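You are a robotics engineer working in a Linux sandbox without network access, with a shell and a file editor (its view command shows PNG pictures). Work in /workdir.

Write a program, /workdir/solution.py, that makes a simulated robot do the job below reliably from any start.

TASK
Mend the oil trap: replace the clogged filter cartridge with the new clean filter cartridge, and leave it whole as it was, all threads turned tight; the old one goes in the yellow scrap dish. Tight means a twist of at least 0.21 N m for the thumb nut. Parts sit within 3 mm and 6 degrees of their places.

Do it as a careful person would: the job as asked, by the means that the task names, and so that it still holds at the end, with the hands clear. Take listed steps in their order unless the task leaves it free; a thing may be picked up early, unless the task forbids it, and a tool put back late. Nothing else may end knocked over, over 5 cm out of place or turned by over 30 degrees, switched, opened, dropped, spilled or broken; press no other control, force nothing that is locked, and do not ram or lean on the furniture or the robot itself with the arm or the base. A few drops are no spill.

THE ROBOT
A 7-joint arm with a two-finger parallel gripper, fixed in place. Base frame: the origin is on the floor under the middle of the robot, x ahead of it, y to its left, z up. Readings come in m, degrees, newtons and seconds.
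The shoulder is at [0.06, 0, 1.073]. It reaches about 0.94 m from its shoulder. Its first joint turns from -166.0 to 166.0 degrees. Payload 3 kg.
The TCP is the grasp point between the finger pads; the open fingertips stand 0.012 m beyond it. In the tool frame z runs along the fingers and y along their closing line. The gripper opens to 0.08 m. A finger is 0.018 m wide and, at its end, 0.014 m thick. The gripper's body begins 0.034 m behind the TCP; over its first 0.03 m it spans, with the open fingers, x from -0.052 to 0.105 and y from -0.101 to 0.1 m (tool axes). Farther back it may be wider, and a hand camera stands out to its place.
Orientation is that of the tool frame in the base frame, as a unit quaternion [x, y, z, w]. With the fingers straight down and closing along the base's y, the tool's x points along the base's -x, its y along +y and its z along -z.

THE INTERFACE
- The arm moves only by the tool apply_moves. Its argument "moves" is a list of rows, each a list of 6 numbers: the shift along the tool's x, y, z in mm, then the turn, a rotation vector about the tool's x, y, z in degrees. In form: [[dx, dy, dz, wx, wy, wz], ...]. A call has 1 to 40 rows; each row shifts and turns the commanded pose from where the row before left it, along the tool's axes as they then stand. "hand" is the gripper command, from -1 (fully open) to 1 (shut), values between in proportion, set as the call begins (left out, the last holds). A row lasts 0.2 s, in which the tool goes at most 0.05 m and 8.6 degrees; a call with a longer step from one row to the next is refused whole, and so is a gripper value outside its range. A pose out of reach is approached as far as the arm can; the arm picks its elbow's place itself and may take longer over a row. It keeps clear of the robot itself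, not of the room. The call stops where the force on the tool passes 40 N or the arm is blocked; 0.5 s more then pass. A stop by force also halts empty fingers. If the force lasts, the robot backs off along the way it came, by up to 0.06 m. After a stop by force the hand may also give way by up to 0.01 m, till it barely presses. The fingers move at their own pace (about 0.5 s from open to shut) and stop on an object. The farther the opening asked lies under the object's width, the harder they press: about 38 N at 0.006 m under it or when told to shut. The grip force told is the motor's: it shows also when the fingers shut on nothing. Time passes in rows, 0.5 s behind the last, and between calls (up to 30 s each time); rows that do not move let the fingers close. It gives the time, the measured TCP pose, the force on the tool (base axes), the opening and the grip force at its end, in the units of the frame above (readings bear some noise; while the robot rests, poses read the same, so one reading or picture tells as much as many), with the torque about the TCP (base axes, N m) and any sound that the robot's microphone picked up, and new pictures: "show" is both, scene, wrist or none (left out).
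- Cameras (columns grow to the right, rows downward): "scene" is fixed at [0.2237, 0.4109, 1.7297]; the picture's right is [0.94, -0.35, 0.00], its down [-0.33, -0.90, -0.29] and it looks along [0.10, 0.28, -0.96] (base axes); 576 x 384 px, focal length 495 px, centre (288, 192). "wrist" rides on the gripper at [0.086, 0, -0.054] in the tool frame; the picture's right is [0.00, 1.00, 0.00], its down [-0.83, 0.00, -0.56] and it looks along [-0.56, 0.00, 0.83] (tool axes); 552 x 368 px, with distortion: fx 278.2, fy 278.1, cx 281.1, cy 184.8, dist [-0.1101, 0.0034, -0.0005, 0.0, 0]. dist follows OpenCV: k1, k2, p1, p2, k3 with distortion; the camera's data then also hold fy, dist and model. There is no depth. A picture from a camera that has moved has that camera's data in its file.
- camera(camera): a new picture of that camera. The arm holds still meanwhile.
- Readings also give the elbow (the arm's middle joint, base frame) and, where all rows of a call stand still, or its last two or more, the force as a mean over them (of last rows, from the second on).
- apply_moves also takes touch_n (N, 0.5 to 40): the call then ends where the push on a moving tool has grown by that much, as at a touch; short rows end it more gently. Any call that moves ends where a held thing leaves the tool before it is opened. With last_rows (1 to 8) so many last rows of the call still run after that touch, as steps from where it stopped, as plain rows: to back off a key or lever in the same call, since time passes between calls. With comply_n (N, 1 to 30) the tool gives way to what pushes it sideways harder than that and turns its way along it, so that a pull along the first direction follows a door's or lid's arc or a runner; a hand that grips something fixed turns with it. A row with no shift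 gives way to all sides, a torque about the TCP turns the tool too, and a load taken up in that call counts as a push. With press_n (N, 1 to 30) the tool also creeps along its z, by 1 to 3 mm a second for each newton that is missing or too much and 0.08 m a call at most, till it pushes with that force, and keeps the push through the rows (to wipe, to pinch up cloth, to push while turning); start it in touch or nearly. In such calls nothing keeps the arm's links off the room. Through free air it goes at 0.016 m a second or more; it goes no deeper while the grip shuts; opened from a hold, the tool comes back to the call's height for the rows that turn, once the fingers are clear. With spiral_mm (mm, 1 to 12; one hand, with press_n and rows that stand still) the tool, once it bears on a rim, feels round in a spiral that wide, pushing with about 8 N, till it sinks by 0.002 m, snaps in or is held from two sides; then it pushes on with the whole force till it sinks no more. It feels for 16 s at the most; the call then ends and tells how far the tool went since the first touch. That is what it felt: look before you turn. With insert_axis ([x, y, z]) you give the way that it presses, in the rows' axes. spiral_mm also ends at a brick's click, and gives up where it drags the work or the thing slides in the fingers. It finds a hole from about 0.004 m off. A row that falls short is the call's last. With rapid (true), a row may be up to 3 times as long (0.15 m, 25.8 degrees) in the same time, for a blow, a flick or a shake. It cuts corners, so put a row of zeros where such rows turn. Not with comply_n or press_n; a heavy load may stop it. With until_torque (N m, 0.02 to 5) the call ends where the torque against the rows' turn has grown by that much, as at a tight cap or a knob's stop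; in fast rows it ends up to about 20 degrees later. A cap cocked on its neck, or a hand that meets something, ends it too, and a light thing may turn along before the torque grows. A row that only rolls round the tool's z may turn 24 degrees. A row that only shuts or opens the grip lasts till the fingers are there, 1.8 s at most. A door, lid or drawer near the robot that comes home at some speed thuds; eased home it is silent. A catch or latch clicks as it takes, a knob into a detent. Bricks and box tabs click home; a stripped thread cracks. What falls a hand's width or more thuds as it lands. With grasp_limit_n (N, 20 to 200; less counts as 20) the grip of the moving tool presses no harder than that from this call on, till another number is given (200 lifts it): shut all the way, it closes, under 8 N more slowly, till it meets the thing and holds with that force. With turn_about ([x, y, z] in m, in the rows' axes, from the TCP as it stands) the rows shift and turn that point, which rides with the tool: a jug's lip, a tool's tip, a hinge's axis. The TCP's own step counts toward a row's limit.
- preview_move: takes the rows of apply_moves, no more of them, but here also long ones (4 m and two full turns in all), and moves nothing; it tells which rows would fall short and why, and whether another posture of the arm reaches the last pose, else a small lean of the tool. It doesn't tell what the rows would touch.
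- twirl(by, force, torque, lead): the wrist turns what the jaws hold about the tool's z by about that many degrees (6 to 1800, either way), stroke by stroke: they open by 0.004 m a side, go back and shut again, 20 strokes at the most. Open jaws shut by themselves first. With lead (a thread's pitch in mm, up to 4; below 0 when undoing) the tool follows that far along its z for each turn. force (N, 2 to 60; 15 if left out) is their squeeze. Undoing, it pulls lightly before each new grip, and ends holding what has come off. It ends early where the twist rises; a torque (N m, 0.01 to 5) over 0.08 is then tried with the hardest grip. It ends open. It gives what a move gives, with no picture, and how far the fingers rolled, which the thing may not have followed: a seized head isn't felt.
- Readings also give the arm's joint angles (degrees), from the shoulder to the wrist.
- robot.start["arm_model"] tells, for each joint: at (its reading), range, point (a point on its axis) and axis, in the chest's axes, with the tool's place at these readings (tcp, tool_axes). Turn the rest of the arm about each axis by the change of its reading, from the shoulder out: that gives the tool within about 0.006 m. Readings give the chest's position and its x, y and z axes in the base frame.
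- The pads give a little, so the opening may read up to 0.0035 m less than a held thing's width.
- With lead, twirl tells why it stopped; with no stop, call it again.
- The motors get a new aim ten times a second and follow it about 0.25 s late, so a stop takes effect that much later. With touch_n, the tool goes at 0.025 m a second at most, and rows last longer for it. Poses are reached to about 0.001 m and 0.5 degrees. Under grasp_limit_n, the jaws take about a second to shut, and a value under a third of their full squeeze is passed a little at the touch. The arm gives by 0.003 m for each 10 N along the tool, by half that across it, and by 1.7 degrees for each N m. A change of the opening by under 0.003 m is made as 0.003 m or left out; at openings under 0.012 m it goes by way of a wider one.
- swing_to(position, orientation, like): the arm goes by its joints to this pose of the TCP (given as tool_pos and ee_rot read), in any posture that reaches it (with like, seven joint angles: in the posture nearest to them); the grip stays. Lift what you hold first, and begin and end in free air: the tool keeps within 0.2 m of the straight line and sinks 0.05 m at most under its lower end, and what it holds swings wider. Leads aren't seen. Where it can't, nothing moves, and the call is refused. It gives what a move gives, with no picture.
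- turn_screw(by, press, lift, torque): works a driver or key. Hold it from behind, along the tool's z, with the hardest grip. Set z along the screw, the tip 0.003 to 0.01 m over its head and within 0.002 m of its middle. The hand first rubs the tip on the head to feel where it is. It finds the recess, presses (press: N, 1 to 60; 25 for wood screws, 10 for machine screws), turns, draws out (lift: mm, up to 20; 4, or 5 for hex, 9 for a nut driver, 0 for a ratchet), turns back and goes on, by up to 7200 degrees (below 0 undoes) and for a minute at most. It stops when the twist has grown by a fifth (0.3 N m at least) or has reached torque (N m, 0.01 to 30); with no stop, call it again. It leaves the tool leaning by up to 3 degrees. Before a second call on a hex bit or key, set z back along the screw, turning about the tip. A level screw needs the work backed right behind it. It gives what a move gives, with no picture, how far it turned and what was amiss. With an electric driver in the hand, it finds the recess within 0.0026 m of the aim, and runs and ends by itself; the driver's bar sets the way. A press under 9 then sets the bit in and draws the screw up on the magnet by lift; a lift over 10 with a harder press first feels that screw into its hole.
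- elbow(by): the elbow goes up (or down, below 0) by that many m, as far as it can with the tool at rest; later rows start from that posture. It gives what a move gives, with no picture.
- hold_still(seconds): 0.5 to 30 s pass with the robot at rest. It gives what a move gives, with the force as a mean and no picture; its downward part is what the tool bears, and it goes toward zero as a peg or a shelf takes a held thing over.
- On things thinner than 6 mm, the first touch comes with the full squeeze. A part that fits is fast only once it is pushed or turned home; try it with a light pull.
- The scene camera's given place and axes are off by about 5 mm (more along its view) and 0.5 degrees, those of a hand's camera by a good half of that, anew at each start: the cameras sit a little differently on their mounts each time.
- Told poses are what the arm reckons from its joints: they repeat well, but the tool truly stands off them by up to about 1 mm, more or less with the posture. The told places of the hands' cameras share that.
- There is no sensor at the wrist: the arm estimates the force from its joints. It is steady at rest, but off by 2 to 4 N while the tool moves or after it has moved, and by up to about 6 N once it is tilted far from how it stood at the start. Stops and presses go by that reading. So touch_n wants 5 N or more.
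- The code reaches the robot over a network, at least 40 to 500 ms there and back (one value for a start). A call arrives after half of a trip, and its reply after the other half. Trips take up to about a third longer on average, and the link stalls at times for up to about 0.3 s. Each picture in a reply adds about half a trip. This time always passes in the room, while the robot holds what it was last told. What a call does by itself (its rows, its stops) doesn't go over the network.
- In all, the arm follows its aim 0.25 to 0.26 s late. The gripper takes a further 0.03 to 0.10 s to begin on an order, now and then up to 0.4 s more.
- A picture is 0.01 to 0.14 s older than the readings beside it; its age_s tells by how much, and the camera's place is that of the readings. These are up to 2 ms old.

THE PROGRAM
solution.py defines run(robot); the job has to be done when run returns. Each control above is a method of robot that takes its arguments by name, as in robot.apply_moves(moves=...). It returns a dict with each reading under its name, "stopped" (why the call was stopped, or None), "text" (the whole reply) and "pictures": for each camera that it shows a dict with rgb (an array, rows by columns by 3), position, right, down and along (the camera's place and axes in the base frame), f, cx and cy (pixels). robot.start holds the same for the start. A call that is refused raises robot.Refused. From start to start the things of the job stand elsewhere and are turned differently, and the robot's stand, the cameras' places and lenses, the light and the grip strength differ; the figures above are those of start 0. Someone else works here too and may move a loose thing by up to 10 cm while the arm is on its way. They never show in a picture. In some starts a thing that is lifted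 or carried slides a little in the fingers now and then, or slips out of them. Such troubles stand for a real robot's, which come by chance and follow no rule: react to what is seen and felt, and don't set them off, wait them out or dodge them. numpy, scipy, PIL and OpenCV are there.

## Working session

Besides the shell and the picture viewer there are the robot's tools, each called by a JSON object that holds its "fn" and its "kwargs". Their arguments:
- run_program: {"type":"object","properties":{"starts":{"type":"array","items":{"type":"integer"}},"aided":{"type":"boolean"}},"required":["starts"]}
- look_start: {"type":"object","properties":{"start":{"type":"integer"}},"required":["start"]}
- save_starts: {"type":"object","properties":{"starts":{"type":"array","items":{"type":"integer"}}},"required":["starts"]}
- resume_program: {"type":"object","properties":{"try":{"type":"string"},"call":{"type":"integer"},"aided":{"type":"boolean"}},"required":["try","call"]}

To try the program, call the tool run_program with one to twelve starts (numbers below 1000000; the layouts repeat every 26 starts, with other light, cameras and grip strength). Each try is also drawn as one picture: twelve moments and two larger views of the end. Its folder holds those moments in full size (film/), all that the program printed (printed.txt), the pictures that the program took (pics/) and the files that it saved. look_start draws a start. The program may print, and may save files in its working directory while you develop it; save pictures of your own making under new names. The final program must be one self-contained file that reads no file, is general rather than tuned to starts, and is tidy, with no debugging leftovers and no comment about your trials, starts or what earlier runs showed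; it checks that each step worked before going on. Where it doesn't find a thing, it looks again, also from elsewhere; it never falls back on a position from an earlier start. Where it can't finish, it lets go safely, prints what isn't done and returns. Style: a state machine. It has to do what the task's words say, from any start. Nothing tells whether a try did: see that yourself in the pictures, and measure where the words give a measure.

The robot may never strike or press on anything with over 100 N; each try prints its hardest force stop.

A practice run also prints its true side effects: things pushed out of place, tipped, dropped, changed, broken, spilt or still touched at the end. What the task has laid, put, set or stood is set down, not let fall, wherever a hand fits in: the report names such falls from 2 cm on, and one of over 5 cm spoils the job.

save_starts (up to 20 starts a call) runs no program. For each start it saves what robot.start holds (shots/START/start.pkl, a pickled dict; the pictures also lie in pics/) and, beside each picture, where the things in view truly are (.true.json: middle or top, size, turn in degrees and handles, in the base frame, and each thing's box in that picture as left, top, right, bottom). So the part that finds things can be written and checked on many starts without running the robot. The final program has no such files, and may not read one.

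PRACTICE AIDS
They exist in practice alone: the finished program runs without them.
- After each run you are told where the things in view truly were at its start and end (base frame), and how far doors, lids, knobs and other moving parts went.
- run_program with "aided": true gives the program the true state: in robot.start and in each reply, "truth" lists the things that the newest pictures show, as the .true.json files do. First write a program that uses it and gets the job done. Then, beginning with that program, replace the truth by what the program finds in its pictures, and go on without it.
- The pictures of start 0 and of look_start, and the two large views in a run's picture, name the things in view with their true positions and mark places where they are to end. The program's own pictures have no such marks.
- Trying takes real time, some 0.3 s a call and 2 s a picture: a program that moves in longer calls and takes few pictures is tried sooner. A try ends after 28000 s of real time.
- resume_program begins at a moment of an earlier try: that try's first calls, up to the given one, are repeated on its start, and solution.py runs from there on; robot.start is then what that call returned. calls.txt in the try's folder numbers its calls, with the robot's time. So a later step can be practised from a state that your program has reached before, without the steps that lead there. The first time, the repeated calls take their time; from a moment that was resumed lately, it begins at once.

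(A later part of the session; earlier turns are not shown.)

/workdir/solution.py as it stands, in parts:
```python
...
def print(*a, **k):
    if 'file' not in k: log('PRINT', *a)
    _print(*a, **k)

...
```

```bash
cd /workdir && cat src/j_job.py; cat dev/mk.py; cat dev/hooks.py
```

```text
# ------------------------------------------------------------------- the job

STUD_REACH = 0.797  # the upright hand can turn a nut up to this far from the shoulder
ATTEMPTS = 5  # at each step


class State(Enum):
    SURVEY = "find the things"
    CALIBRATE = "measure the trap"
    READY_CARTRIDGE = "stand the clean cartridge within reach"
    BRING_TRAP_NEAR = "bring the trap within reach"
    UNDO_NUTS = "take off the thumb nuts"
    LIFT_BAR = "take off the clamp bar"
    LIFT_BOWL = "take off the bowl"
    SCRAP_CLOGGED = "put the clogged cartridge in the scrap dish"
    FIT_CLEAN = "fit the clean cartridge"
    FIT_BOWL = "fit the bowl"
    FIT_BAR = "fit the clamp bar"
    FIT_NUTS = "screw on the thumb nuts"
    TIGHTEN = "tighten the thumb nuts"
    PUT_TRAP_BACK = "put the trap back"
    INSPECT = "check the work"
    RECOVER = "recover"
    TURN_BOWL = "turn the bowl over"
    GIVE_UP = "give up"
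    DONE = "done"


STEPS = list(State)[:list(State).index(State.RECOVER)]


class Job:
    """The state machine. Each state has a method of its name, which gives the next state."""

    def __init__(self, robot):
        self.robot, self.handling = robot, Handling(robot)
        self.arm, self.bench, self.eyes = self.handling.arm, self.handling.bench, self.handling.eyes
        self.threads = Threads(self.handling)
        self.state = self.step = State.SURVEY
        self.failures = dict.fromkeys(STEPS, 0)
        self.trap_in_scene = self.trap_home = None

    def advance(self):
        if self.state in STEPS:
            self.step = self.state
        try:
            self.state = getattr(self, self.state.name.lower())()
        except (Trouble, self.robot.Refused) as trouble:
            print(f"Trying to {self.step.value}: {trouble}.")
            self.failures[self.step] += 1
            self.state = State.RECOVER if self.failures[self.step] < ATTEMPTS else State.GIVE_UP

    def survey(self):
        bench, eyes = self.bench, self.eyes
        self.arm.note(self.robot.hold_still(seconds=0.5))
        self.arm.aim = self.arm.pose
        for aside in (0, -40, 40):
            if aside:
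                self.handling.straighten(aside)
            view = eyes.view("scene")
            if bench.board.pose is not None or eyes.find_board(view):
                for thing in (bench.trap, bench.dish, bench.clean):
                    if thing.pose is None:
                        eyes.spot(view, thing, bench.board.middle, 0.4)
            if all(thing.pose is not None for thing in bench.things):
                break
        if bench.board.pose is None:
            raise Trouble("the board is not to be found")
        self.trap_in_scene = bench.trap.pose
        return State.CALIBRATE

    def calibrate(self):
        trap, looks = self.bench.trap, []
        self.arm.fingers(FULL_OPENING)
        self.handling.straighten()
        if trap.pose is None:
            self.handling.seek(trap)
        for roll in (-60, 60, 175):
            self.handling.travel(drawn_in(frame((*trap.middle[:2], BOARD_TOP + 0.172),
                                                tool_axes(azimuth(trap.middle) + roll))))
            view = self.eyes.view()
            if not self.eyes.spot(view, trap):
                self.handling.seek(trap)
                raise Trouble("the trap is not where it was")
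            looks.append((view, trap.pose))
        if not self.eyes.calibrate(looks):
            raise Trouble("the views of the trap do not agree")
        if self.trap_in_scene is not None and close_by(trap.pose, self.trap_in_scene, 0.025):
            self.eyes.align_scene((trap.pose - self.trap_in_scene)[:3, 3] * (1, 1, 0))
        self.trap_in_scene = None
        for thing in (self.bench.dish, self.bench.clean):
            if thing.pose is None:
                self.handling.seek(thing)
        return State.READY_CARTRIDGE

    def ready_cartridge(self):
        for _ in range(4):
            if self.handling.held is None and self.bench.handy(self.bench.clean):
                return State.BRING_TRAP_NEAR
            self.handling.shift(self.bench.clean)
        raise Trouble("the clean cartridge does not come to stand")

    def bring_trap_near(self):
        bench = self.bench
        if self.trap_home is None:
            self.trap_home = bench.trap.pose
        if bench.stud_reach(bench.trap.pose) > STUD_REACH:
            self.handling.carry_trap(bench.trap_place())
        if bench.stud_reach(bench.trap.pose) > STUD_REACH:
            raise Trouble("a thumb nut is still out of reach")
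        return State.UNDO_NUTS

    def undo_nuts(self):
        for nut in self.bench.nuts:
            if nut.holder is self.bench.trap:
                self.threads.undo(nut)
            if nut.holder is self.arm:
                self.handling.park(nut)
        return State.LIFT_BAR

    def take_off(self, part):
        if part.holder is not None:
            self.handling.pick(part)
            self.handling.park(part)

    def lift_bar(self):
        self.take_off(self.bench.bar)
        return State.LIFT_BOWL

    def lift_bowl(self):
        self.take_off(self.bench.bowl)
        return State.SCRAP_CLOGGED

    def scrapped(self):
        bench = self.bench
        return bench.clogged.holder is None and bench.inside(bench.dish, bench.clogged.middle) > 0.015

    def scrap_clogged(self):
        bench = self.bench
        if not self.scrapped():
            self.handling.fetch(bench.clogged, bench.dish_places)
            self.handling.set_down(bench.clogged, bench.dish_places, bench.dish)
        if not self.scrapped():
            raise Trouble("the clogged cartridge is not in the dish")
        return State.FIT_CLEAN

    def fit_clean(self):
        self.handling.seat(self.bench.clean, entry=0.018, push=20)
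        return State.FIT_BOWL

    def fit_bowl(self):
        self.handling.seat(self.bench.bowl, entry=BLOCK_TOP - RECESS_FLOOR)
        return State.FIT_BAR

    def fit_bar(self):
        self.handling.seat(self.bench.bar, entry=STUD_TOP - BAR_SEAT)
        return State.FIT_NUTS

    def fit_nuts(self):
        for nut in self.bench.nuts[::-1]:
            self.handling.seat(nut, entry=STUD_TOP - NUT_SEAT, rest=THREAD_LENGTH)
            if height_of(nut) > 0.0005:
                self.threads.run_down(nut, 0.00025)
        return State.TIGHTEN

    def tighten(self):
        for nut in self.bench.nuts:
            self.threads.tighten(nut, TIGHTENING_TORQUES)
        self.threads.tighten(self.bench.nuts[0], CHECKING_TORQUES)
        return State.PUT_TRAP_BACK

    def put_trap_back(self):
        trap = self.bench.trap
        if not close_by(trap.pose, self.trap_home, 0.01, 6) and self.bench.way_is_free(trap, self.trap_home):
            self.handling.carry_trap(self.trap_home)
        return State.INSPECT

    def inspect(self):
        bench, handling = self.bench, self.handling
        for thing in (bench.dish, bench.clogged):
            handling.seek(thing)
        if not self.scrapped():
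            self.step = State.SCRAP_CLOGGED
            raise Trouble("the clogged cartridge is no longer in the dish")
        handling.seek(bench.trap)
        view = self.eyes.view()
        for part in (bench.bar, *bench.nuts):
            if not self.eyes.see_seated(view, part):
                raise Trouble(f"the {part.name} does not show in its place")
        print("The oil trap is mended, and the clogged cartridge is in the scrap dish.")
        return State.DONE

    def recover(self):
        """Takes stock after a mishap, and goes back to the step that it came in."""
        handling, held = self.handling, self.handling.held
        self.arm.aim = self.arm.pose
        if held and not handling.grasps(held):
            handling.trace(held)
        elif held is self.bench.trap:
            handling.put_down_here(held)
        upside_down = self.bowl_meets_cartridge()
        if self.arm.cramped:
            handling.straighten()
        handling.withdraw()
        if handling.missing:
            handling.seek(handling.missing)
        return State.TURN_BOWL if upside_down else self.step

    def bowl_meets_cartridge(self):
        """Whether the held bowl bears on top of the fitted cartridge, as it does only with its closed end."""
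        bowl, clean = self.bench.bowl, self.bench.clean
        return self.handling.held is bowl and clean.holder is self.bench.trap \
            and close_by(bowl.pose, raised(clean.pose, CLEAN.height + 0.004), 0.01, np.inf)

    def turn_bowl(self):
        self.handling.park(self.bench.bowl)
        self.handling.lay_over(self.bench.bowl)
        return State.FIT_BOWL

    def give_up(self):
        """Sets down what the hand holds, draws the hand back, and tells what is left to do."""
        handling, held = self.handling, self.handling.held
        self.arm.aim = self.arm.pose
        for set_down in [handling.shift] * 2 * (held is not self.bench.trap) + [handling.put_down_here]:
            with suppress(Trouble, self.robot.Refused):
                if handling.held and handling.grasps(held):
                    set_down(held)
        with suppress(self.robot.Refused):
            if not (handling.held and handling.grasps(held)):
                self.arm.fingers(max(self.arm.width, FULL_OPENING / 2))
            handling.withdraw(LOOKOUT_HEIGHT)
        print("Not done:", "; ".join(step.value for step in STEPS[STEPS.index(self.step):]) + ".")
        return State.DONE


def run(robot):
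    job = Job(robot)
    while job.state is not State.DONE:
        job.advance()
"usage: mk.py [resume=runs/..../st_x.pkl] [stop=STATE] [extra=file.py] | final"
import sys,glob,os
src=''.join(open(f).read() for f in sorted(glob.glob('/workdir/src/*.py')))
open('/workdir/core.py','w').write(src)
o=dict(a.split('=') for a in sys.argv[1:] if '=' in a)
if 'final' not in sys.argv:
    r=o.get('resume'); r=r and os.path.abspath(glob.glob(r)[0])
    src+=open('/workdir/dev/hooks.py').read()+f"\nRESUME={r!r}\nSTOP={o.get('stop')!r}\n"
    if 'extra' in o: src+=open(o['extra']).read()
compile(src,'s','exec'); open('/workdir/solution.py','w').write(src); print(len(src.split('\n')),'lines')


# ---------------------------------------------------------------- DEV HOOKS
import pickle, time, os, traceback
np.set_printoptions(precision=1, suppress=True, linewidth=200)
TRUE = {'scrap dish': 'yellow scrap dish', 'oil trap': 'oil trap base', 'clean cartridge': 'clean filter cartridge',
        'clogged cartridge': 'clogged filter cartridge', 'bowl': 'trap bowl', 'clamp bar': 'clamp bar',
        'first thumb nut': 'thumb nut', 'second thumb nut': 'thumb nut'}
class Dev: n = 0; t = 0; truth = []; job = None; last = {}; pic = None
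def log(*a):
    with open('log.txt', 'a') as f: print(f'[{Dev.n} {Dev.t:.0f}]', *a, file=f)
def resid(thing, pose=None):
    pose = thing.pose if pose is None else pose
    ts = [t for t in Dev.truth if t['name'] == TRUE.get(thing.name)]
    if pose is None or not ts: return 'at %s' % (None if pose is None else pose[:3, 3] * 1e3)
    m = carry(pose, thing.shape.middle)
    if 'top' in ts[0]: m = pose[:3, 3] + UP * DISH_FLOOR
    t = min(ts, key=lambda t: length(m - t.get('centre', t.get('top'))))
    e = (m - t.get('centre', t.get('top'))) * 1e3
    s = f"err {e} tilt {lean(pose):.1f}/{t.get('tilt')}"
    if not thing.shape.round: s += f" dyaw {wrap(bearing(pose[:3, 0]) - t['yaw'], 180):.1f}"
    if thing.shape is NUT: s += f" yaw {t['yaw']}"
    if thing.holder is Dev.job.arm: s += f" tool-err {Dev.job.arm.pose[:3, :3].T @ e} local {thing.local[:3, 3] * 1e3}"
    return s
def snapshot(job):
    b = job.bench
    things = {t.name: dict({k: v for k, v in vars(t).items() if k in ('local', 'seat', 'fallen_at', 'outlined')},
                           holder=None if t.holder is None else getattr(t.holder, 'name', 'arm')) for t in b.things + [b.board]}
    plain = lambda o: {k: v for k, v in vars(o).items() if v is None or isinstance(v, (np.ndarray, float, int, set, str))}
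    return dict(things=things, corr=dict(job.eyes.corrections), eyes=plain(job.eyes), arm=plain(job.arm), job=plain(job),
                threads=plain(job.threads), state=job.state.name, step=job.step.name, truth=Dev.truth, n=Dev.n)
def restore(job, s, folder):
    b = job.bench; by = {t.name: t for t in b.things + [b.board]}; by['arm'] = job.arm; by[None] = None
    for name, d in s['things'].items(): vars(by[name]).update(dict(d, holder=by[d['holder']]))
    job.eyes.corrections = dict(s['corr'])
    for o, k in ((job.eyes, 'eyes'), (job.arm, 'arm'), (job, 'job'), (job.threads, 'threads')): vars(o).update(s[k])
    job.state, job.step = State[s['state']], State[s['step']]
    if os.path.exists(folder + '/mat.pkl'):
        for picture, pose in pickle.load(open(folder + '/mat.pkl', 'rb')):
            v = View(picture); v.pose = pose; v.picture = picture; b.mat_views.append(v)
def watch(o):
    "logs true things that are not where the program thinks"
    b, arm = Dev.job.bench, Dev.job.arm
    if Dev.job.eyes.depth_doubt or 'tool_pos' not in o: return
    tool = frame(o['tool_pos'], Rotation.from_quat(o['ee_rot']).as_matrix())
    for thing in b.things:
        ts = [t for t in Dev.truth if t['name'] == TRUE[thing.name]]
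        if thing.pose is None or not ts: continue
        carried = thing.holder is arm or thing.holder is not None and thing.holder.holder is arm
        if carried and thing.holder is not arm: continue
        pose = tool @ thing.local if carried else thing.pose
        m = carry(pose, thing.shape.middle) if thing is not b.dish else pose[:3, 3] + UP * DISH_FLOOR
        t = min(ts, key=lambda t: length(m - t.get('centre', t.get('top'))))
        e = (t.get('centre', t.get('top')) - m) * 1e3
        if thing.shape is NUT and len(ts) < 2 and length(e) > 30: continue
        now = np.r_[tool[:3, :3].T @ e if carried else e, t.get('tilt', 0) - lean(pose)]
        was = Dev.last.get(thing.name, np.zeros(4))
        if length(now - was) > (2.2 if carried else 4) and length(now) > 2.2: log('!! TRUE', thing.name, 'in hand' if carried else 'at rest', now, t.get('centre'), t.get('tilt'), t.get('yaw'))
        if length(now - was) > (2.2 if carried else 4): Dev.last[thing.name] = now
class Proxy:
    def __init__(s, robot): s.robot, s.start, s.Refused = robot, robot.start, robot.Refused
    def __getattr__(s, name):
        def call(**kw):
            Dev.n += 1
            try: o = getattr(s.robot, name)(**kw)
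            except s.Refused as e: log('REFUSED', name, e); raise
            Dev.t = o.get('time_s', Dev.t); Dev.truth = o.get('truth', Dev.truth)
            with open('raw.pk', 'ab') as f: pickle.dump((Dev.n, name, kw, {k: v for k, v in o.items() if k != 'pictures'}), f)
            watch(o)
            if name == 'camera': Dev.pic = o['pictures'][kw['camera']]
            else:
                std = ('time_s', 'tool_pos', 'ee_rot', 'wrist_force', 'moment', 'width', 'grip_force', 'joint angles', 'elbow', 'chest position', 'chest axes', "joints allow a turn about the tool's z of", 'mean force', 'truth', 'stops so far')
                rows = kw.pop('moves', [])
                log('  .', name[:5], len(rows), np.sum(rows, 0) if rows else '', {k: np.round(v, 2).tolist() for k, v in kw.items()}, '->', np.array(o.get('tool_pos', 0)) * 1e3, 'F', o.get('wrist_force'), 'w', o.get('width'),
                    [l[:150] for l in o['text'].split('\n') if l.split(':')[0] not in std])
            return o
        return call
def hook(cls, name, describe):
    inner = getattr(cls, name)
    def outer(self, *a, **k):
        t0 = time.process_time(); r = inner(self, *a, **k); d = describe(self, r, *a, **k)
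        if d is not None: log(name, d, '(%.1fs)' % (time.process_time() - t0))
        return r
    setattr(cls, name, outer)
def saved(eyes, view, camera='wrist'):
    view.picture = Dev.pic
    pickle.dump(dict(snapshot(Dev.job), camera=camera), open(f'v_{Dev.n:03d}.pkl', 'wb'))
def bested(eyes, r, view, thing, *a, **k): Dev.last.setdefault('best', []).append(round(float(r[0]), 2))
def supports(): return Dev.last.pop('best', [])
def install():
    hook(Eyes, 'view', saved); hook(Eyes, 'best', bested)
    hook(Eyes, 'spot', lambda s, r, view, thing, *a, **k: f'{thing.name} {r:.2f} {supports()} {resid(thing)}')
    hook(Eyes, 'see_held', lambda s, r, view, thing: f'{thing.name} {r} {supports()} {resid(thing)}')
    hook(Eyes, 'see_seated', lambda s, r, view, thing, *a: f'{thing.name} {r} {supports()} {resid(thing)}')
    hook(Eyes, 'calibrate', lambda s, r, looks: f'{r} {np.array(row_between(np.eye(4), s.corrections["wrist"])).round(2).tolist()} {resid(s.bench.trap)}')
    hook(Threads, 'gauge', lambda s, r, nut, *a: f'{nut.name} height {height_of(nut) * 1e3:.2f} {resid(nut)}')
    hook(Handling, 'clasp', lambda s, r, thing: f'{thing.name} w {s.arm.width} {resid(thing)}')
    hook(Handling, 'lower', lambda s, r, thing, *a: f'{thing.name} above {r * 1e3:.1f} {resid(thing)}')
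    hook(Handling, 'let_go', lambda s, r, thing, *a: f'{thing.name} {resid(thing)}')
    hook(Handling, 'seek', lambda s, r, thing, *a: f'{thing.name} {resid(thing)}')
def run(robot):
    install(); Dev.truth = robot.start.get('truth', []); t0 = time.time()
    job = Dev.job = Job(Proxy(robot)); mats = 0
    if RESUME and robot.start['time_s'] > 0:
        s = pickle.load(open(RESUME, 'rb')); restore(job, s, os.path.dirname(RESUME)); Dev.n = s['n']
    try:
        while job.state is not State.DONE and job.state.name != STOP:
            log('=====', job.state.name); pickle.dump(snapshot(job), open(f'st_{Dev.n:03d}_{job.state.name}.pkl', 'wb'))
            if len(job.bench.mat_views) != mats:
                mats = len(job.bench.mat_views); pickle.dump([(v.picture, v.pose) for v in job.bench.mat_views], open('mat.pkl', 'wb'))
            job.advance()
    except Exception:
        print(traceback.format_exc()[-900:]); log(traceback.format_exc())
    print(f'calls {Dev.n} sim {Dev.t:.0f}s real {time.time() - t0:.0f}s cpu {time.process_time():.0f}s')
_print = print
def print(*a, **k):
    if 'file' not in k: log('PRINT', *a)
    _print(*a, **k)
```

```bash
cd /workdir && python3 dev/mk.py final && awk 'length>120{print FILENAME": "FNR}' solution.py; python3 -m pyflakes solution.py 2>&1 | head; python3 - <<'E'
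import ast,re,collections
src=open('/workdir/solution.py').read()
t=ast.parse(src)
names=set()
for n in ast.walk(t):
    if isinstance(n,(ast.FunctionDef,ast.ClassDef)): names.add(n.name)
    if isinstance(n,ast.Assign):
        for x in ast.walk(n):
            if isinstance(x,ast.Name) and isinstance(x.ctx,ast.Store): names.add(x.id)
            if isinstance(x,ast.Attribute) and isinstance(x.ctx,ast.Store): names.add(x.attr)
    if isinstance(n,(ast.Import,ast.ImportFrom)):
        for a in n.names: names.add(a.asname or a.name)
c=collections.Counter(re.findall(r'\w+',src))
print([n for n in names if c[n]<2])
# unused args
for n in ast.walk(t):
    if isinstance(n,ast.FunctionDef):
        used={x.id for x in ast.walk(n) if isinstance(x,ast.Name)}
        un=[a.arg for a in n.args.args if a.arg not in used and a.arg!='self']
        if un: print(n.name,un)
print(re.findall(r'.*(?:truth|open\(|pickle|trial|start \d|run \d).*',src))
E
cp -r src /tmp/src_057; df -h /workdir | tail -1; free -m
```

```text
1973 lines
python3.13: No module named pyflakes
['scrap_clogged', 'put_trap_back', 'bring_trap_near', 'undo_nuts', 'lift_bowl', 'turn_bowl', 'fit_bar', 'fit_clean', 'give_up', 'inspect', 'run', 'survey', 'fit_nuts', 'lift_bar', 'ready_cartridge', 'fit_bowl']
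cobalt ['green']
yellow ['light']
brown ['light']
mint ['light']
[]
/dev/vda        252G  2.6G   79G   4% /
               total        used        free      shared  buff/cache   available
Mem:            3984         352        3627          13         236        3632
Swap:              0           0           0
```

{"fn": "run_program", "kwargs": {"starts": [336,337,338,339,340,341,342,343,344,345,346,347]}}

```text
start 336: the program ran to its end; ended at 924 s after 389 calls; force stops 0; side effects: none; picture: runs/057_start336/film.png
truly, at the start (base frame, m): oil trap base middle [0.243, 0.685, 0.787], turned -20.0 degrees; clean filter cartridge middle [0.44, 0.648, 0.753], turned 71.0 degrees; trap bowl middle [0.243, 0.685, 0.788], turned -20.0 degrees; clamp bar middle [0.243, 0.685, 0.827], turned -20.0 degrees; thumb nut middle [0.19, 0.703, 0.84], turned -20.0 degrees; thumb nut middle [0.295, 0.666, 0.84], turned -20.0 degrees; clogged filter cartridge middle [0.243, 0.685, 0.78], turned -20.0 degrees; yellow scrap dish top [0.047, 0.793, 0.732], turned 0.0 degrees
truly, at the end (base frame, m): oil trap base middle [0.243, 0.685, 0.787], turned -20.0 degrees; clean filter cartridge middle [0.243, 0.685, 0.78], turned 86.0 degrees; trap bowl middle [0.243, 0.684, 0.788], turned -19.0 degrees; clamp bar middle [0.243, 0.685, 0.827], turned -20.0 degrees; thumb nut middle [0.19, 0.704, 0.84], turned -154.0 degrees; thumb nut middle [0.295, 0.666, 0.84], turned -116.0 degrees; clogged filter cartridge middle [0.049, 0.793, 0.757], turned -3.0 degrees; yellow scrap dish top [0.047, 0.793, 0.732], turned 0.0 degrees; parts board middle [0.237, 0.712, 0.727], turned 0.0 degrees; scrap dish middle [0.047, 0.793, 0.74], turned 0.0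 degrees
The oil trap is mended, and the clogged cartridge is in the scrap dish.

start 337: the program ran to its end; ended at 753 s after 391 calls; force stops 0; side effects: none; picture: runs/057_start337/film.png
truly, at the start (base frame, m): oil trap base middle [0.261, 0.606, 0.787], turned 34.0 degrees; clean filter cartridge middle [0.489, 0.581, 0.753], turned -1.0 degrees; trap bowl middle [0.261, 0.606, 0.788], turned 34.0 degrees; clamp bar middle [0.261, 0.606, 0.827], turned 34.0 degrees; thumb nut middle [0.215, 0.575, 0.84], turned 34.0 degrees; thumb nut middle [0.308, 0.637, 0.84], turned 34.0 degrees; clogged filter cartridge middle [0.261, 0.606, 0.78], turned 34.0 degrees; yellow scrap dish top [0.061, 0.729, 0.732], turned 1.0 degrees; parts board middle [0.252, 0.651, 0.727], turned 1.0 degrees
truly, at the end (base frame, m): oil trap base middle [0.262, 0.606, 0.787], turned 33.0 degrees; clean filter cartridge middle [0.262, 0.606, 0.78], turned 75.0 degrees; trap bowl middle [0.262, 0.606, 0.788], turned 103.0 degrees; clamp bar middle [0.261, 0.606, 0.827], turned 33.0 degrees; thumb nut middle [0.215, 0.575, 0.84], turned -2.0 degrees; thumb nut middle [0.308, 0.637, 0.84], turned -96.0 degrees; clogged filter cartridge middle [0.064, 0.729, 0.757], turned 53.0 degrees; yellow scrap dish top [0.061, 0.729, 0.732], turned 1.0 degrees; parts board middle [0.252, 0.651, 0.727], turned 1.0 degrees; scrap dish middle [0.061, 0.729, 0.74], turned 1.0 degrees
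Trying to fit the clean cartridge: the fingers have missed the clean cartridge.
The oil trap is mended, and the clogged cartridge is in the scrap dish.

start 338: the program ran to its end; ended at 825 s after 427 calls; force stops 0; side effects: none; picture: runs/057_start338/film.png
truly, at the start (base frame, m): oil trap base middle [0.326, 0.672, 0.787], turned 18.0 degrees; clean filter cartridge middle [0.593, 0.614, 0.739], turned 86.0 degrees; trap bowl middle [0.326, 0.672, 0.788], turned 18.0 degrees; clamp bar middle [0.326, 0.672, 0.827], turned 18.0 degrees; thumb nut middle [0.273, 0.654, 0.84], turned 18.0 degrees; thumb nut middle [0.379, 0.689, 0.84], turned 18.0 degrees; clogged filter cartridge middle [0.326, 0.672, 0.78], turned 18.0 degrees; yellow scrap dish top [0.12, 0.785, 0.732], turned 0.0 degrees
truly, at the end (base frame, m): oil trap base middle [0.325, 0.67, 0.787], turned 18.0 degrees; clean filter cartridge middle [0.325, 0.67, 0.78], turned -11.0 degrees; trap bowl middle [0.326, 0.67, 0.788], turned 68.0 degrees; clamp bar middle [0.326, 0.67, 0.827], turned 18.0 degrees; thumb nut middle [0.272, 0.653, 0.84], turned -170.0 degrees; thumb nut middle [0.378, 0.688, 0.841], turned -31.0 degrees; clogged filter cartridge middle [0.12, 0.784, 0.757], turned 36.0 degrees; yellow scrap dish top [0.12, 0.785, 0.732], turned 0.0 degrees; parts board middle [0.31, 0.705, 0.727], turned 0.0 degrees; scrap dish middle [0.12, 0.785, 0.74], turned 0.0 degrees
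The oil trap is mended, and the clogged cartridge is in the scrap dish.

start 339: the program ran to its end; ended at 819 s after 388 calls; force stops 0; side effects: none; picture: runs/057_start339/film.png
truly, at the start (base frame, m): oil trap base middle [0.685, 0.271, 0.787], turned -97.0 degrees; clean filter cartridge middle [0.577, 0.132, 0.753], turned 123.0 degrees; trap bowl middle [0.685, 0.271, 0.788], turned -97.0 degrees; clamp bar middle [0.685, 0.271, 0.827], turned -97.0 degrees; thumb nut middle [0.692, 0.326, 0.84], turned -97.0 degrees; thumb nut middle [0.678, 0.215, 0.84], turned -97.0 degrees; clogged filter cartridge middle [0.685, 0.271, 0.78], turned -97.0 degrees; yellow scrap dish top [0.683, 0.445, 0.732], turned -88.0 degrees; parts board middle [0.608, 0.253, 0.727], turned -88.0 degrees
truly, at the end (base frame, m): oil trap base middle [0.685, 0.271, 0.787], turned -97.0 degrees; clean filter cartridge middle [0.685, 0.271, 0.78], turned 132.0 degrees; trap bowl middle [0.685, 0.271, 0.788], turned -77.0 degrees; clamp bar middle [0.684, 0.271, 0.827], turned -97.0 degrees; thumb nut middle [0.691, 0.327, 0.84], turned 145.0 degrees; thumb nut middle [0.678, 0.216, 0.84], turned 109.0 degrees; clogged filter cartridge middle [0.685, 0.444, 0.757], turned -85.0 degrees; yellow scrap dish top [0.684, 0.446, 0.732], turned -88.0 degrees; parts board middle [0.609, 0.253, 0.727], turned -88.0 degrees; scrap dish middle [0.684, 0.446, 0.74], turned -88.0 degrees; oil trap leaflet middle [0.913, 0.213, 0.853], turned -86.0 degrees; yellow toner plug middle [0.642, -0.084, 0.726], turned 90.0 degrees
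The oil trap is mended, and the clogged cartridge is in the scrap dish.

start 340: the program ran to its end; ended at 795 s after 416 calls; force stops 0; side effects: none; picture: runs/057_start340/film.png
truly, at the start (base frame, m): oil trap base middle [0.321, 0.636, 0.787], turned -12.0 degrees; clean filter cartridge middle [0.506, 0.746, 0.753], turned 67.0 degrees; trap bowl middle [0.321, 0.636, 0.788], turned -12.0 degrees; clamp bar middle [0.321, 0.636, 0.827], turned -12.0 degrees; thumb nut middle [0.267, 0.648, 0.84], turned -12.0 degrees; thumb nut middle [0.376, 0.625, 0.84], turned -12.0 degrees; clogged filter cartridge middle [0.321, 0.636, 0.78], turned -12.0 degrees; yellow scrap dish top [0.179, 0.787, 0.732], turned 0.0 degrees
truly, at the end (base frame, m): oil trap base middle [0.323, 0.637, 0.787], turned -14.0 degrees; clean filter cartridge middle [0.323, 0.637, 0.78], turned 123.0 degrees; trap bowl middle [0.323, 0.638, 0.788], turned -14.0 degrees; clamp bar middle [0.322, 0.637, 0.827], turned -13.0 degrees; thumb nut middle [0.268, 0.65, 0.84], turned -57.0 degrees; thumb nut middle [0.377, 0.624, 0.84], turned -65.0 degrees; clogged filter cartridge middle [0.18, 0.778, 0.757], turned 1.0 degrees; yellow scrap dish top [0.179, 0.787, 0.732], turned 0.0 degrees; parts board middle [0.37, 0.708, 0.727], turned 0.0 degrees; scrap dish middle [0.179, 0.787, 0.74], turned 0.0 degrees
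The oil trap is mended, and the clogged cartridge is in the scrap dish.

start 341: the program ran to its end; ended at 874 s after 378 calls; force stops 0; side effects: none; picture: runs/057_start341/film.png
truly, at the start (base frame, m): oil trap base middle [0.286, 0.556, 0.787], turned -1.0 degrees; clean filter cartridge middle [0.468, 0.573, 0.753], turned 62.0 degrees; trap bowl middle [0.286, 0.556, 0.788], turned -1.0 degrees; clamp bar middle [0.286, 0.556, 0.827], turned -1.0 degrees; thumb nut middle [0.23, 0.557, 0.84], turned -1.0 degrees; thumb nut middle [0.342, 0.555, 0.84], turned -1.0 degrees; clogged filter cartridge middle [0.286, 0.556, 0.78], turned -1.0 degrees; yellow scrap dish top [0.18, 0.689, 0.732], turned 2.0 degrees; scrap dish middle [0.18, 0.689, 0.74], turned 2.0 degrees; purple face towel middle [-0.076, 0.7, 0.743], its own corners [[-0.154, 0.628, 0.728], [0.003, 0.622, 0.739], [-0.005, 0.764, 0.753], [-0.132, 0.716, 0.763]], 29% lying open; white towel dish middle [-0.075, 0.7, 0.74], turned 0.0 degrees; parts board middle [0.372, 0.615, 0.727], turned 2.0 degrees
truly, at the end (base frame, m): oil trap base middle [0.286, 0.556, 0.787], turned -1.0 degrees; clean filter cartridge middle [0.286, 0.556, 0.78], turned 105.0 degrees; trap bowl middle [0.287, 0.556, 0.788], turned 19.0 degrees; clamp bar middle [0.286, 0.557, 0.827], turned -1.0 degrees; thumb nut middle [0.23, 0.557, 0.84], turned -22.0 degrees; thumb nut middle [0.342, 0.555, 0.84], turned -122.0 degrees; clogged filter cartridge middle [0.182, 0.69, 0.757], turned 12.0 degrees; yellow scrap dish top [0.18, 0.69, 0.732], turned 2.0 degrees; parts board middle [0.372, 0.615, 0.727], turned 2.0 degrees; scrap dish middle [0.18, 0.69, 0.74], turned 2.0 degrees
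The oil trap is mended, and the clogged cartridge is in the scrap dish.

start 342: the program ran to its end; ended at 887 s after 418 calls; force stops 0; side effects: none; picture: runs/057_start342/film.png
truly, at the start (base frame, m): oil trap base middle [0.354, 0.747, 0.787], turned 49.0 degrees; clean filter cartridge middle [0.544, 0.683, 0.753], turned -111.0 degrees; trap bowl middle [0.354, 0.747, 0.788], turned 49.0 degrees; clamp bar middle [0.354, 0.747, 0.827], turned 49.0 degrees; thumb nut middle [0.317, 0.705, 0.84], turned 49.0 degrees; thumb nut middle [0.391, 0.789, 0.84], turned 49.0 degrees; clogged filter cartridge middle [0.354, 0.747, 0.78], turned 49.0 degrees; yellow scrap dish top [0.141, 0.796, 0.732], turned -3.0 degrees
truly, at the end (base frame, m): oil trap base middle [0.355, 0.746, 0.787], turned 48.0 degrees; clean filter cartridge middle [0.355, 0.746, 0.78], turned -18.0 degrees; trap bowl middle [0.355, 0.747, 0.788], turned 38.0 degrees; clamp bar middle [0.355, 0.747, 0.827], turned 48.0 degrees; thumb nut middle [0.318, 0.705, 0.84], turned -25.0 degrees; thumb nut middle [0.392, 0.788, 0.84], turned -84.0 degrees; clogged filter cartridge middle [0.141, 0.786, 0.757], turned 65.0 degrees; yellow scrap dish top [0.141, 0.796, 0.732], turned -3.0 degrees; parts board middle [0.327, 0.707, 0.727], turned -3.0 degrees; scrap dish middle [0.141, 0.796, 0.74], turned -3.0 degrees; oil trap leaflet middle [0.316, 1.002, 0.853], turned -4.0 degrees; yellow toner plug middle [0.634, 0.742, 0.726], turned -180.0 degrees
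The oil trap is mended, and the clogged cartridge is in the scrap dish.

start 343: the program ran to its end; ended at 834 s after 415 calls; force stops 0; side effects: none; picture: runs/057_start343/film.png
truly, at the start (base frame, m): oil trap base middle [0.513, 0.654, 0.787], turned -20.0 degrees; clean filter cartridge middle [0.561, 0.538, 0.753], turned -23.0 degrees; trap bowl middle [0.513, 0.654, 0.788], turned -20.0 degrees; clamp bar middle [0.513, 0.654, 0.827], turned -20.0 degrees; thumb nut middle [0.461, 0.674, 0.84], turned -20.0 degrees; thumb nut middle [0.566, 0.635, 0.84], turned -20.0 degrees; clogged filter cartridge middle [0.513, 0.654, 0.78], turned -20.0 degrees; yellow scrap dish top [0.261, 0.699, 0.732], turned -4.0 degrees; parts board middle [0.445, 0.605, 0.727], turned -4.0 degrees
truly, at the end (base frame, m): oil trap base middle [0.514, 0.655, 0.787], turned -20.0 degrees; clean filter cartridge middle [0.514, 0.655, 0.78], turned 35.0 degrees; trap bowl middle [0.514, 0.655, 0.788], turned -10.0 degrees; clamp bar middle [0.513, 0.655, 0.827], turned -20.0 degrees; thumb nut middle [0.461, 0.674, 0.84], turned -138.0 degrees; thumb nut middle [0.566, 0.636, 0.84], turned -134.0 degrees; clogged filter cartridge middle [0.262, 0.697, 0.757], turned -9.0 degrees; yellow scrap dish top [0.261, 0.699, 0.732], turned -4.0 degrees; parts board middle [0.445, 0.606, 0.727], turned -4.0 degrees; scrap dish middle [0.261, 0.699, 0.74], turned -4.0 degrees; yellow toner plug middle [0.734, 0.642, 0.726], turned -180.0 degrees; oil trap leaflet middle [0.331, 0.929, 0.853], turned 5.0 degrees; yellow toner plug middle [0.756, 0.702, 0.726], turned 180.0 degrees; purple toner plug middle [0.777, 0.642, 0.726], turned -180.0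 degrees
The oil trap is mended, and the clogged cartridge is in the scrap dish.

start 344: the program ran to its end; ended at 743 s after 397 calls; force stops 0; side effects: none; picture: runs/057_start344/film.png
truly, at the start (base frame, m): oil trap base middle [0.455, 0.636, 0.787], turned 13.0 degrees; clean filter cartridge middle [0.465, 0.477, 0.753], turned 121.0 degrees; trap bowl middle [0.455, 0.636, 0.788], turned 13.0 degrees; clamp bar middle [0.455, 0.636, 0.827], turned 13.0 degrees; thumb nut middle [0.401, 0.623, 0.84], turned 13.0 degrees; thumb nut middle [0.51, 0.648, 0.84], turned 13.0 degrees; clogged filter cartridge middle [0.455, 0.636, 0.78], turned 13.0 degrees; yellow scrap dish top [0.195, 0.552, 0.732], turned -101.0 degrees; parts board middle [0.344, 0.551, 0.727], turned 5.0 degrees; scrap dish middle [0.195, 0.552, 0.74], turned -101.0 degrees
truly, at the end (base frame, m): oil trap base middle [0.457, 0.632, 0.787], turned 14.0 degrees; clean filter cartridge middle [0.457, 0.633, 0.78], turned 69.0 degrees; trap bowl middle [0.457, 0.632, 0.788], turned -35.0 degrees; clamp bar middle [0.457, 0.633, 0.827], turned 14.0 degrees; thumb nut middle [0.403, 0.619, 0.84], turned -130.0 degrees; thumb nut middle [0.512, 0.646, 0.84], turned -70.0 degrees; clogged filter cartridge middle [0.195, 0.551, 0.757], turned 31.0 degrees; yellow scrap dish top [0.196, 0.552, 0.732], turned -101.0 degrees; parts board middle [0.344, 0.552, 0.727], turned 5.0 degrees; scrap dish middle [0.196, 0.552, 0.74], turned -101.0 degrees; yellow toner plug middle [0.634, 0.592, 0.726], turned -180.0 degrees; yellow toner plug middle [0.656, 0.652, 0.726], turned 180.0 degrees; purple toner plug middle [0.677, 0.592, 0.726], turned -180.0 degrees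; oil trap leaflet middle [0.282, 0.875, 0.853], turned 3.0 degrees; purple toner plug middle [0.698, 0.652, 0.726], turned 180.0 degrees; red toner plug middle [0.719, 0.592, 0.726], turned -180.0 degrees
The oil trap is mended, and the clogged cartridge is in the scrap dish.

start 345: the program ran to its end; ended at 864 s after 408 calls; force stops 0; side effects: none; picture: runs/057_start345/film.png
truly, at the start (base frame, m): oil trap base middle [0.365, 0.655, 0.787], turned 5.0 degrees; clean filter cartridge middle [0.527, 0.696, 0.753], turned 139.0 degrees; trap bowl middle [0.365, 0.655, 0.788], turned 5.0 degrees; clamp bar middle [0.365, 0.655, 0.827], turned 5.0 degrees; thumb nut middle [0.309, 0.65, 0.84], turned 5.0 degrees; thumb nut middle [0.42, 0.66, 0.84], turned 5.0 degrees; clogged filter cartridge middle [0.365, 0.655, 0.78], turned 5.0 degrees; yellow scrap dish top [0.16, 0.773, 0.732], turned 3.0 degrees
truly, at the end (base frame, m): oil trap base middle [0.365, 0.655, 0.787], turned 4.0 degrees; clean filter cartridge middle [0.365, 0.655, 0.78], turned -135.0 degrees; trap bowl middle [0.366, 0.655, 0.788], turned 44.0 degrees; clamp bar middle [0.366, 0.655, 0.827], turned 5.0 degrees; thumb nut middle [0.31, 0.651, 0.84], turned 167.0 degrees; thumb nut middle [0.421, 0.66, 0.841], turned 51.0 degrees; clogged filter cartridge middle [0.163, 0.773, 0.757], turned 13.0 degrees; yellow scrap dish top [0.16, 0.773, 0.732], turned 3.0 degrees; parts board middle [0.354, 0.702, 0.727], turned 3.0 degrees; scrap dish middle [0.16, 0.773, 0.74], turned 3.0 degrees
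The oil trap is mended, and the clogged cartridge is in the scrap dish.

start 346: the program ran to its end; ended at 763 s after 398 calls; force stops 0; side effects: none; picture: runs/057_start346/film.png
truly, at the start (base frame, m): oil trap base middle [0.288, 0.678, 0.787], turned -50.0 degrees; clean filter cartridge middle [0.177, 0.634, 0.753], turned -81.0 degrees; trap bowl middle [0.288, 0.678, 0.788], turned -50.0 degrees; clamp bar middle [0.288, 0.678, 0.827], turned -50.0 degrees; thumb nut middle [0.252, 0.721, 0.84], turned -50.0 degrees; thumb nut middle [0.324, 0.634, 0.84], turned -50.0 degrees; clogged filter cartridge middle [0.288, 0.678, 0.78], turned -50.0 degrees; yellow scrap dish top [0.094, 0.747, 0.732], turned 129.0 degrees; scrap dish middle [0.094, 0.747, 0.74], turned 129.0 degrees; parts board middle [0.195, 0.667, 0.727], turned -47.0 degrees
truly, at the end (base frame, m): oil trap base middle [0.286, 0.678, 0.787], turned -50.0 degrees; clean filter cartridge middle [0.286, 0.678, 0.78], turned -8.0 degrees; trap bowl middle [0.286, 0.677, 0.788], turned -20.0 degrees; clamp bar middle [0.286, 0.678, 0.827], turned -50.0 degrees; thumb nut middle [0.25, 0.72, 0.84], turned -137.0 degrees; thumb nut middle [0.322, 0.635, 0.84], turned -171.0 degrees; clogged filter cartridge middle [0.095, 0.748, 0.757], turned -34.0 degrees; yellow scrap dish top [0.094, 0.747, 0.732], turned 129.0 degrees; parts board middle [0.195, 0.667, 0.727], turned -47.0 degrees; scrap dish middle [0.094, 0.747, 0.74], turned 129.0 degrees; oil trap leaflet middle [0.402, 0.86, 0.853], turned -46.0 degrees; yellow toner plug middle [0.443, 0.465, 0.726], turned 135.0 degrees; yellow toner plug middle [0.5, 0.492, 0.726], turned 135.0 degrees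; purple toner plug middle [0.473, 0.435, 0.726], turned 135.0 degrees; purple toner plug middle [0.531, 0.462, 0.726], turned 135.0 degrees; red toner plug middle [0.503, 0.405, 0.726], turned 135.0 degrees
The oil trap is mended, and the clogged cartridge is in the scrap dish.

start 347: the program ran to its end; ended at 958 s after 433 calls; force stops 0; side effects: none; picture: runs/057_start347/film.png
truly, at the start (base frame, m): oil trap base middle [0.464, 0.682, 0.787], turned -9.0 degrees; clean filter cartridge middle [0.532, 0.589, 0.753], turned -91.0 degrees; trap bowl middle [0.464, 0.682, 0.788], turned -9.0 degrees; clamp bar middle [0.464, 0.682, 0.827], turned -9.0 degrees; thumb nut middle [0.408, 0.692, 0.84], turned -9.0 degrees; thumb nut middle [0.519, 0.673, 0.84], turned -9.0 degrees; clogged filter cartridge middle [0.464, 0.682, 0.78], turned -9.0 degrees; yellow scrap dish top [0.256, 0.648, 0.732], turned -10.0 degrees; scrap dish middle [0.256, 0.648, 0.74], turned -10.0 degrees
truly, at the end (base frame, m): oil trap base middle [0.464, 0.682, 0.787], turned -10.0 degrees; clean filter cartridge middle [0.464, 0.683, 0.78], turned -85.0 degrees; trap bowl middle [0.463, 0.683, 0.788], turned 0.0 degrees; clamp bar middle [0.464, 0.683, 0.827], turned -10.0 degrees; thumb nut middle [0.409, 0.692, 0.84], turned -149.0 degrees; thumb nut middle [0.519, 0.673, 0.84], turned 155.0 degrees; clogged filter cartridge middle [0.257, 0.649, 0.757], turned -14.0 degrees; yellow scrap dish top [0.256, 0.648, 0.732], turned -10.0 degrees; parts board middle [0.407, 0.655, 0.727], turned -3.0 degrees; scrap dish middle [0.256, 0.648, 0.74], turned -10.0 degrees; oil trap leaflet middle [0.378, 0.96, 0.853], turned 3.0 degrees; yellow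 toner plug middle [0.734, 0.692, 0.726], turned -180.0 degrees
The oil trap is mended, and the clogged cartridge is in the scrap dish.
```

```bash
cd /workdir; cp solution.py /tmp/solution_057.py; ls runs/057_start336 runs/057_start336/film; ls runs/057_start336/pics | tail -4; tail -32 runs/057_start336/calls.txt | cut -c1-220
```

```text
runs/057_start336:
calls.txt
film
film.png
pics
printed.txt
solution.py

runs/057_start336/film:
00_0s.png
01_39s.png
02_65s.png
03_103s.png
04_151s.png
05_226s.png
06_280s.png
07_398s.png
08_554s.png
09_719s.png
10_801s.png
11_924s.png
440_wrist.json
440_wrist.png
441_wrist.json
441_wrist.png
358 845.1 s apply_moves
359 845.6 s camera
360 847.2 s apply_moves
361 849.8 s apply_moves
362 851.2 s apply_moves
363 851.8 s camera
364 855.2 s apply_moves
365 855.9 s camera
366 857.8 s apply_moves
367 870.5 s twirl
368 873.3 s apply_moves
369 874.8 s apply_moves
370 876.0 s apply_moves
371 882.7 s apply_moves
372 883.3 s camera
373 884.8 s apply_moves
374 887.6 s apply_moves
375 889.0 s apply_moves
376 889.6 s camera
377 893.2 s apply_moves
378 893.8 s camera
379 895.6 s apply_moves
380 908.1 s twirl
381 910.8 s apply_moves
382 912.2 s apply_moves
383 916.7 s apply_moves
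384 917.2 s camera
385 918.7 s apply_moves
386 919.2 s camera
387 921.7 s apply_moves
388 922.3 s camera
389 923.1 s camera
```

View /workdir/runs/057_start337/film.png

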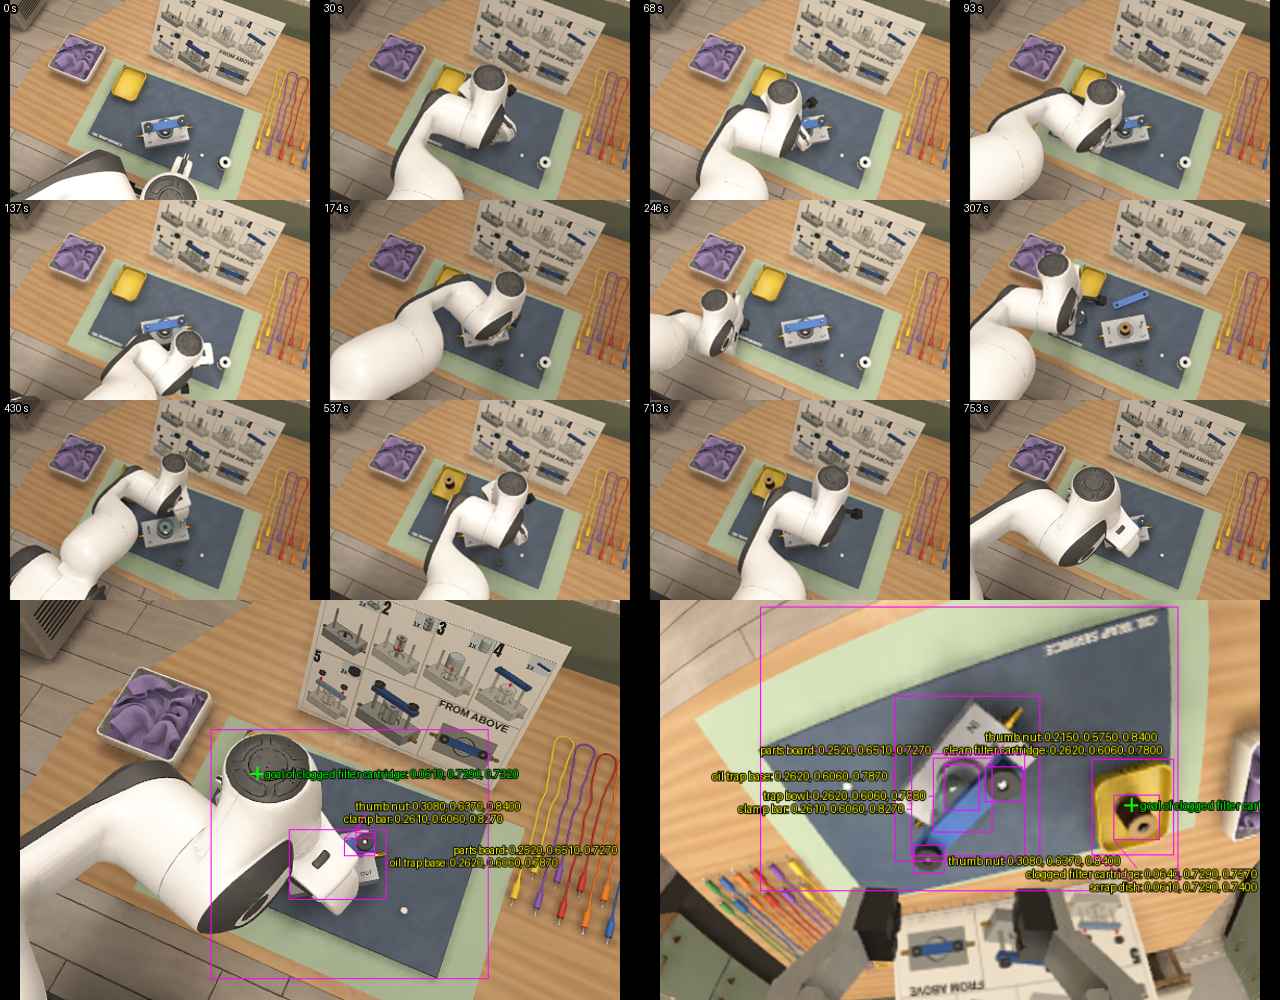

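```bash
cd /workdir && python3 - <<'E'
import glob,cv2,numpy as np
ims=[]
for s in range(336,348):
    f=sorted(glob.glob(f'runs/057_start{s}/pics/*_wrist.png'))[-1]
    im=cv2.imread(f)[30:300,76:476].copy()
    cv2.putText(im,str(s),(5,20),0,0.7,(0,0,255),2); ims.append(im)
cv2.imwrite('/tmp/ends.png',np.vstack([np.hstack(ims[i:i+4]) for i in (0,4,8)]))
E
ls runs/057_start337/pics/*.png | wc -l; grep -n camera runs/057_start337/calls.txt | awk '{printf "%s/%s ", $1, $2}'; ls runs/057_start337/pics/*.png | xargs -n1 basename | tr '\n' ' '
```

```text
97
2:2/1.2 7:7/20.8 9:9/25.4 11:11/30.3 14:14/34.0 18:18/38.3 20:20/41.4 28:28/60.7 30:30/63.9 38:38/82.1 40:40/85.2 48:48/104.8 50:50/108.1 60:60/128.2 65:65/139.8 68:68/144.5 72:72/148.8 74:74/152.0 82:82/170.5 84:84/173.7 92:92/192.5 94:94/195.5 105:105/216.5 107:107/219.5 117:117/237.7 122:122/249.0 125:125/252.6 131:131/266.6 136:136/278.4 139:139/283.7 145:145/295.8 150:150/307.2 153:153/310.9 159:159/322.9 164:164/334.6 167:167/339.4 170:170/345.9 176:176/358.9 179:179/363.2 182:182/370.4 185:185/376.2 188:188/381.5 194:194/390.4 197:197/394.2 202:202/405.4 205:205/411.2 210:210/417.5 213:213/422.9 216:216/430.3 219:219/434.3 222:222/436.8 227:227/443.6 230:230/448.5 233:233/455.9 236:236/461.0 239:239/463.6 244:244/469.6 247:247/474.5 251:251/478.6 253:253/481.5 257:257/487.5 259:259/490.5 263:263/496.4 265:265/499.6 269:269/505.1 271:271/508.1 279:279/526.4 281:281/529.6 291:291/552.1 294:294/559.5 297:297/564.1 300:300/566.6 305:305/572.6 308:308/577.7 312:312/581.5 314:314/584.8 318:318/590.8 320:320/593.8 326:326/605.7 328:328/608.6 336:336/626.5 338:338/629.6 348:348/652.0 352:352/656.2 354:354/659.2 361:361/685.3 365:365/689.6 367:367/692.8 374:374/719.4 378:378/723.7 380:380/726.9 386:386/749.9 388:388/750.9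 390:390/752.9 391:391/753.1 000_scene.png 000_wrist.png 002_scene.png 009_wrist.png 011_wrist.png 014_wrist.png 017_wrist.png 022_wrist.png 024_wrist.png 035_wrist.png 038_wrist.png 049_wrist.png 051_wrist.png 063_wrist.png 065_wrist.png 078_wrist.png 084_wrist.png 088_wrist.png 092_wrist.png 094_wrist.png 104_wrist.png 107_wrist.png 116_wrist.png 119_wrist.png 131_wrist.png 134_wrist.png 145_wrist.png 151_wrist.png 154_wrist.png 161_wrist.png 167_wrist.png 170_wrist.png 177_wrist.png 183_wrist.png 186_wrist.png 192_wrist.png 198_wrist.png 201_wrist.png 205_wrist.png 211_wrist.png 214_wrist.png 218_wrist.png 221_wrist.png 224_wrist.png 231_wrist.png 234_wrist.png 239_wrist.png 243_wrist.png 248_wrist.png 251_wrist.png 255_wrist.png 258_wrist.png 261_wrist.png 266_wrist.png 269_wrist.png 273_wrist.png 276_wrist.png 279_wrist.png 284_wrist.png 287_wrist.png 291_wrist.png 294_wrist.png 298_wrist.png 300_wrist.png 304_wrist.png 306_wrist.png 310_wrist.png 313_wrist.png 321_wrist.png 323_wrist.png 334_wrist.png 337_wrist.png 340_wrist.png 344_wrist.png 349_wrist.png 352_wrist.png 356_wrist.png 358_wrist.png 362_wrist.png 364_wrist.png 371_wrist.png 373_wrist.png 381_wrist.png 383_wrist.png 394_wrist.png 398_wrist.png 400_wrist.png 408_wrist.png 412_wrist.png 414_wrist.png 422_wrist.png 426_wrist.png 428_wrist.png 434_wrist.png 437_wrist.png 439_wrist.png 440_wrist.png 
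```

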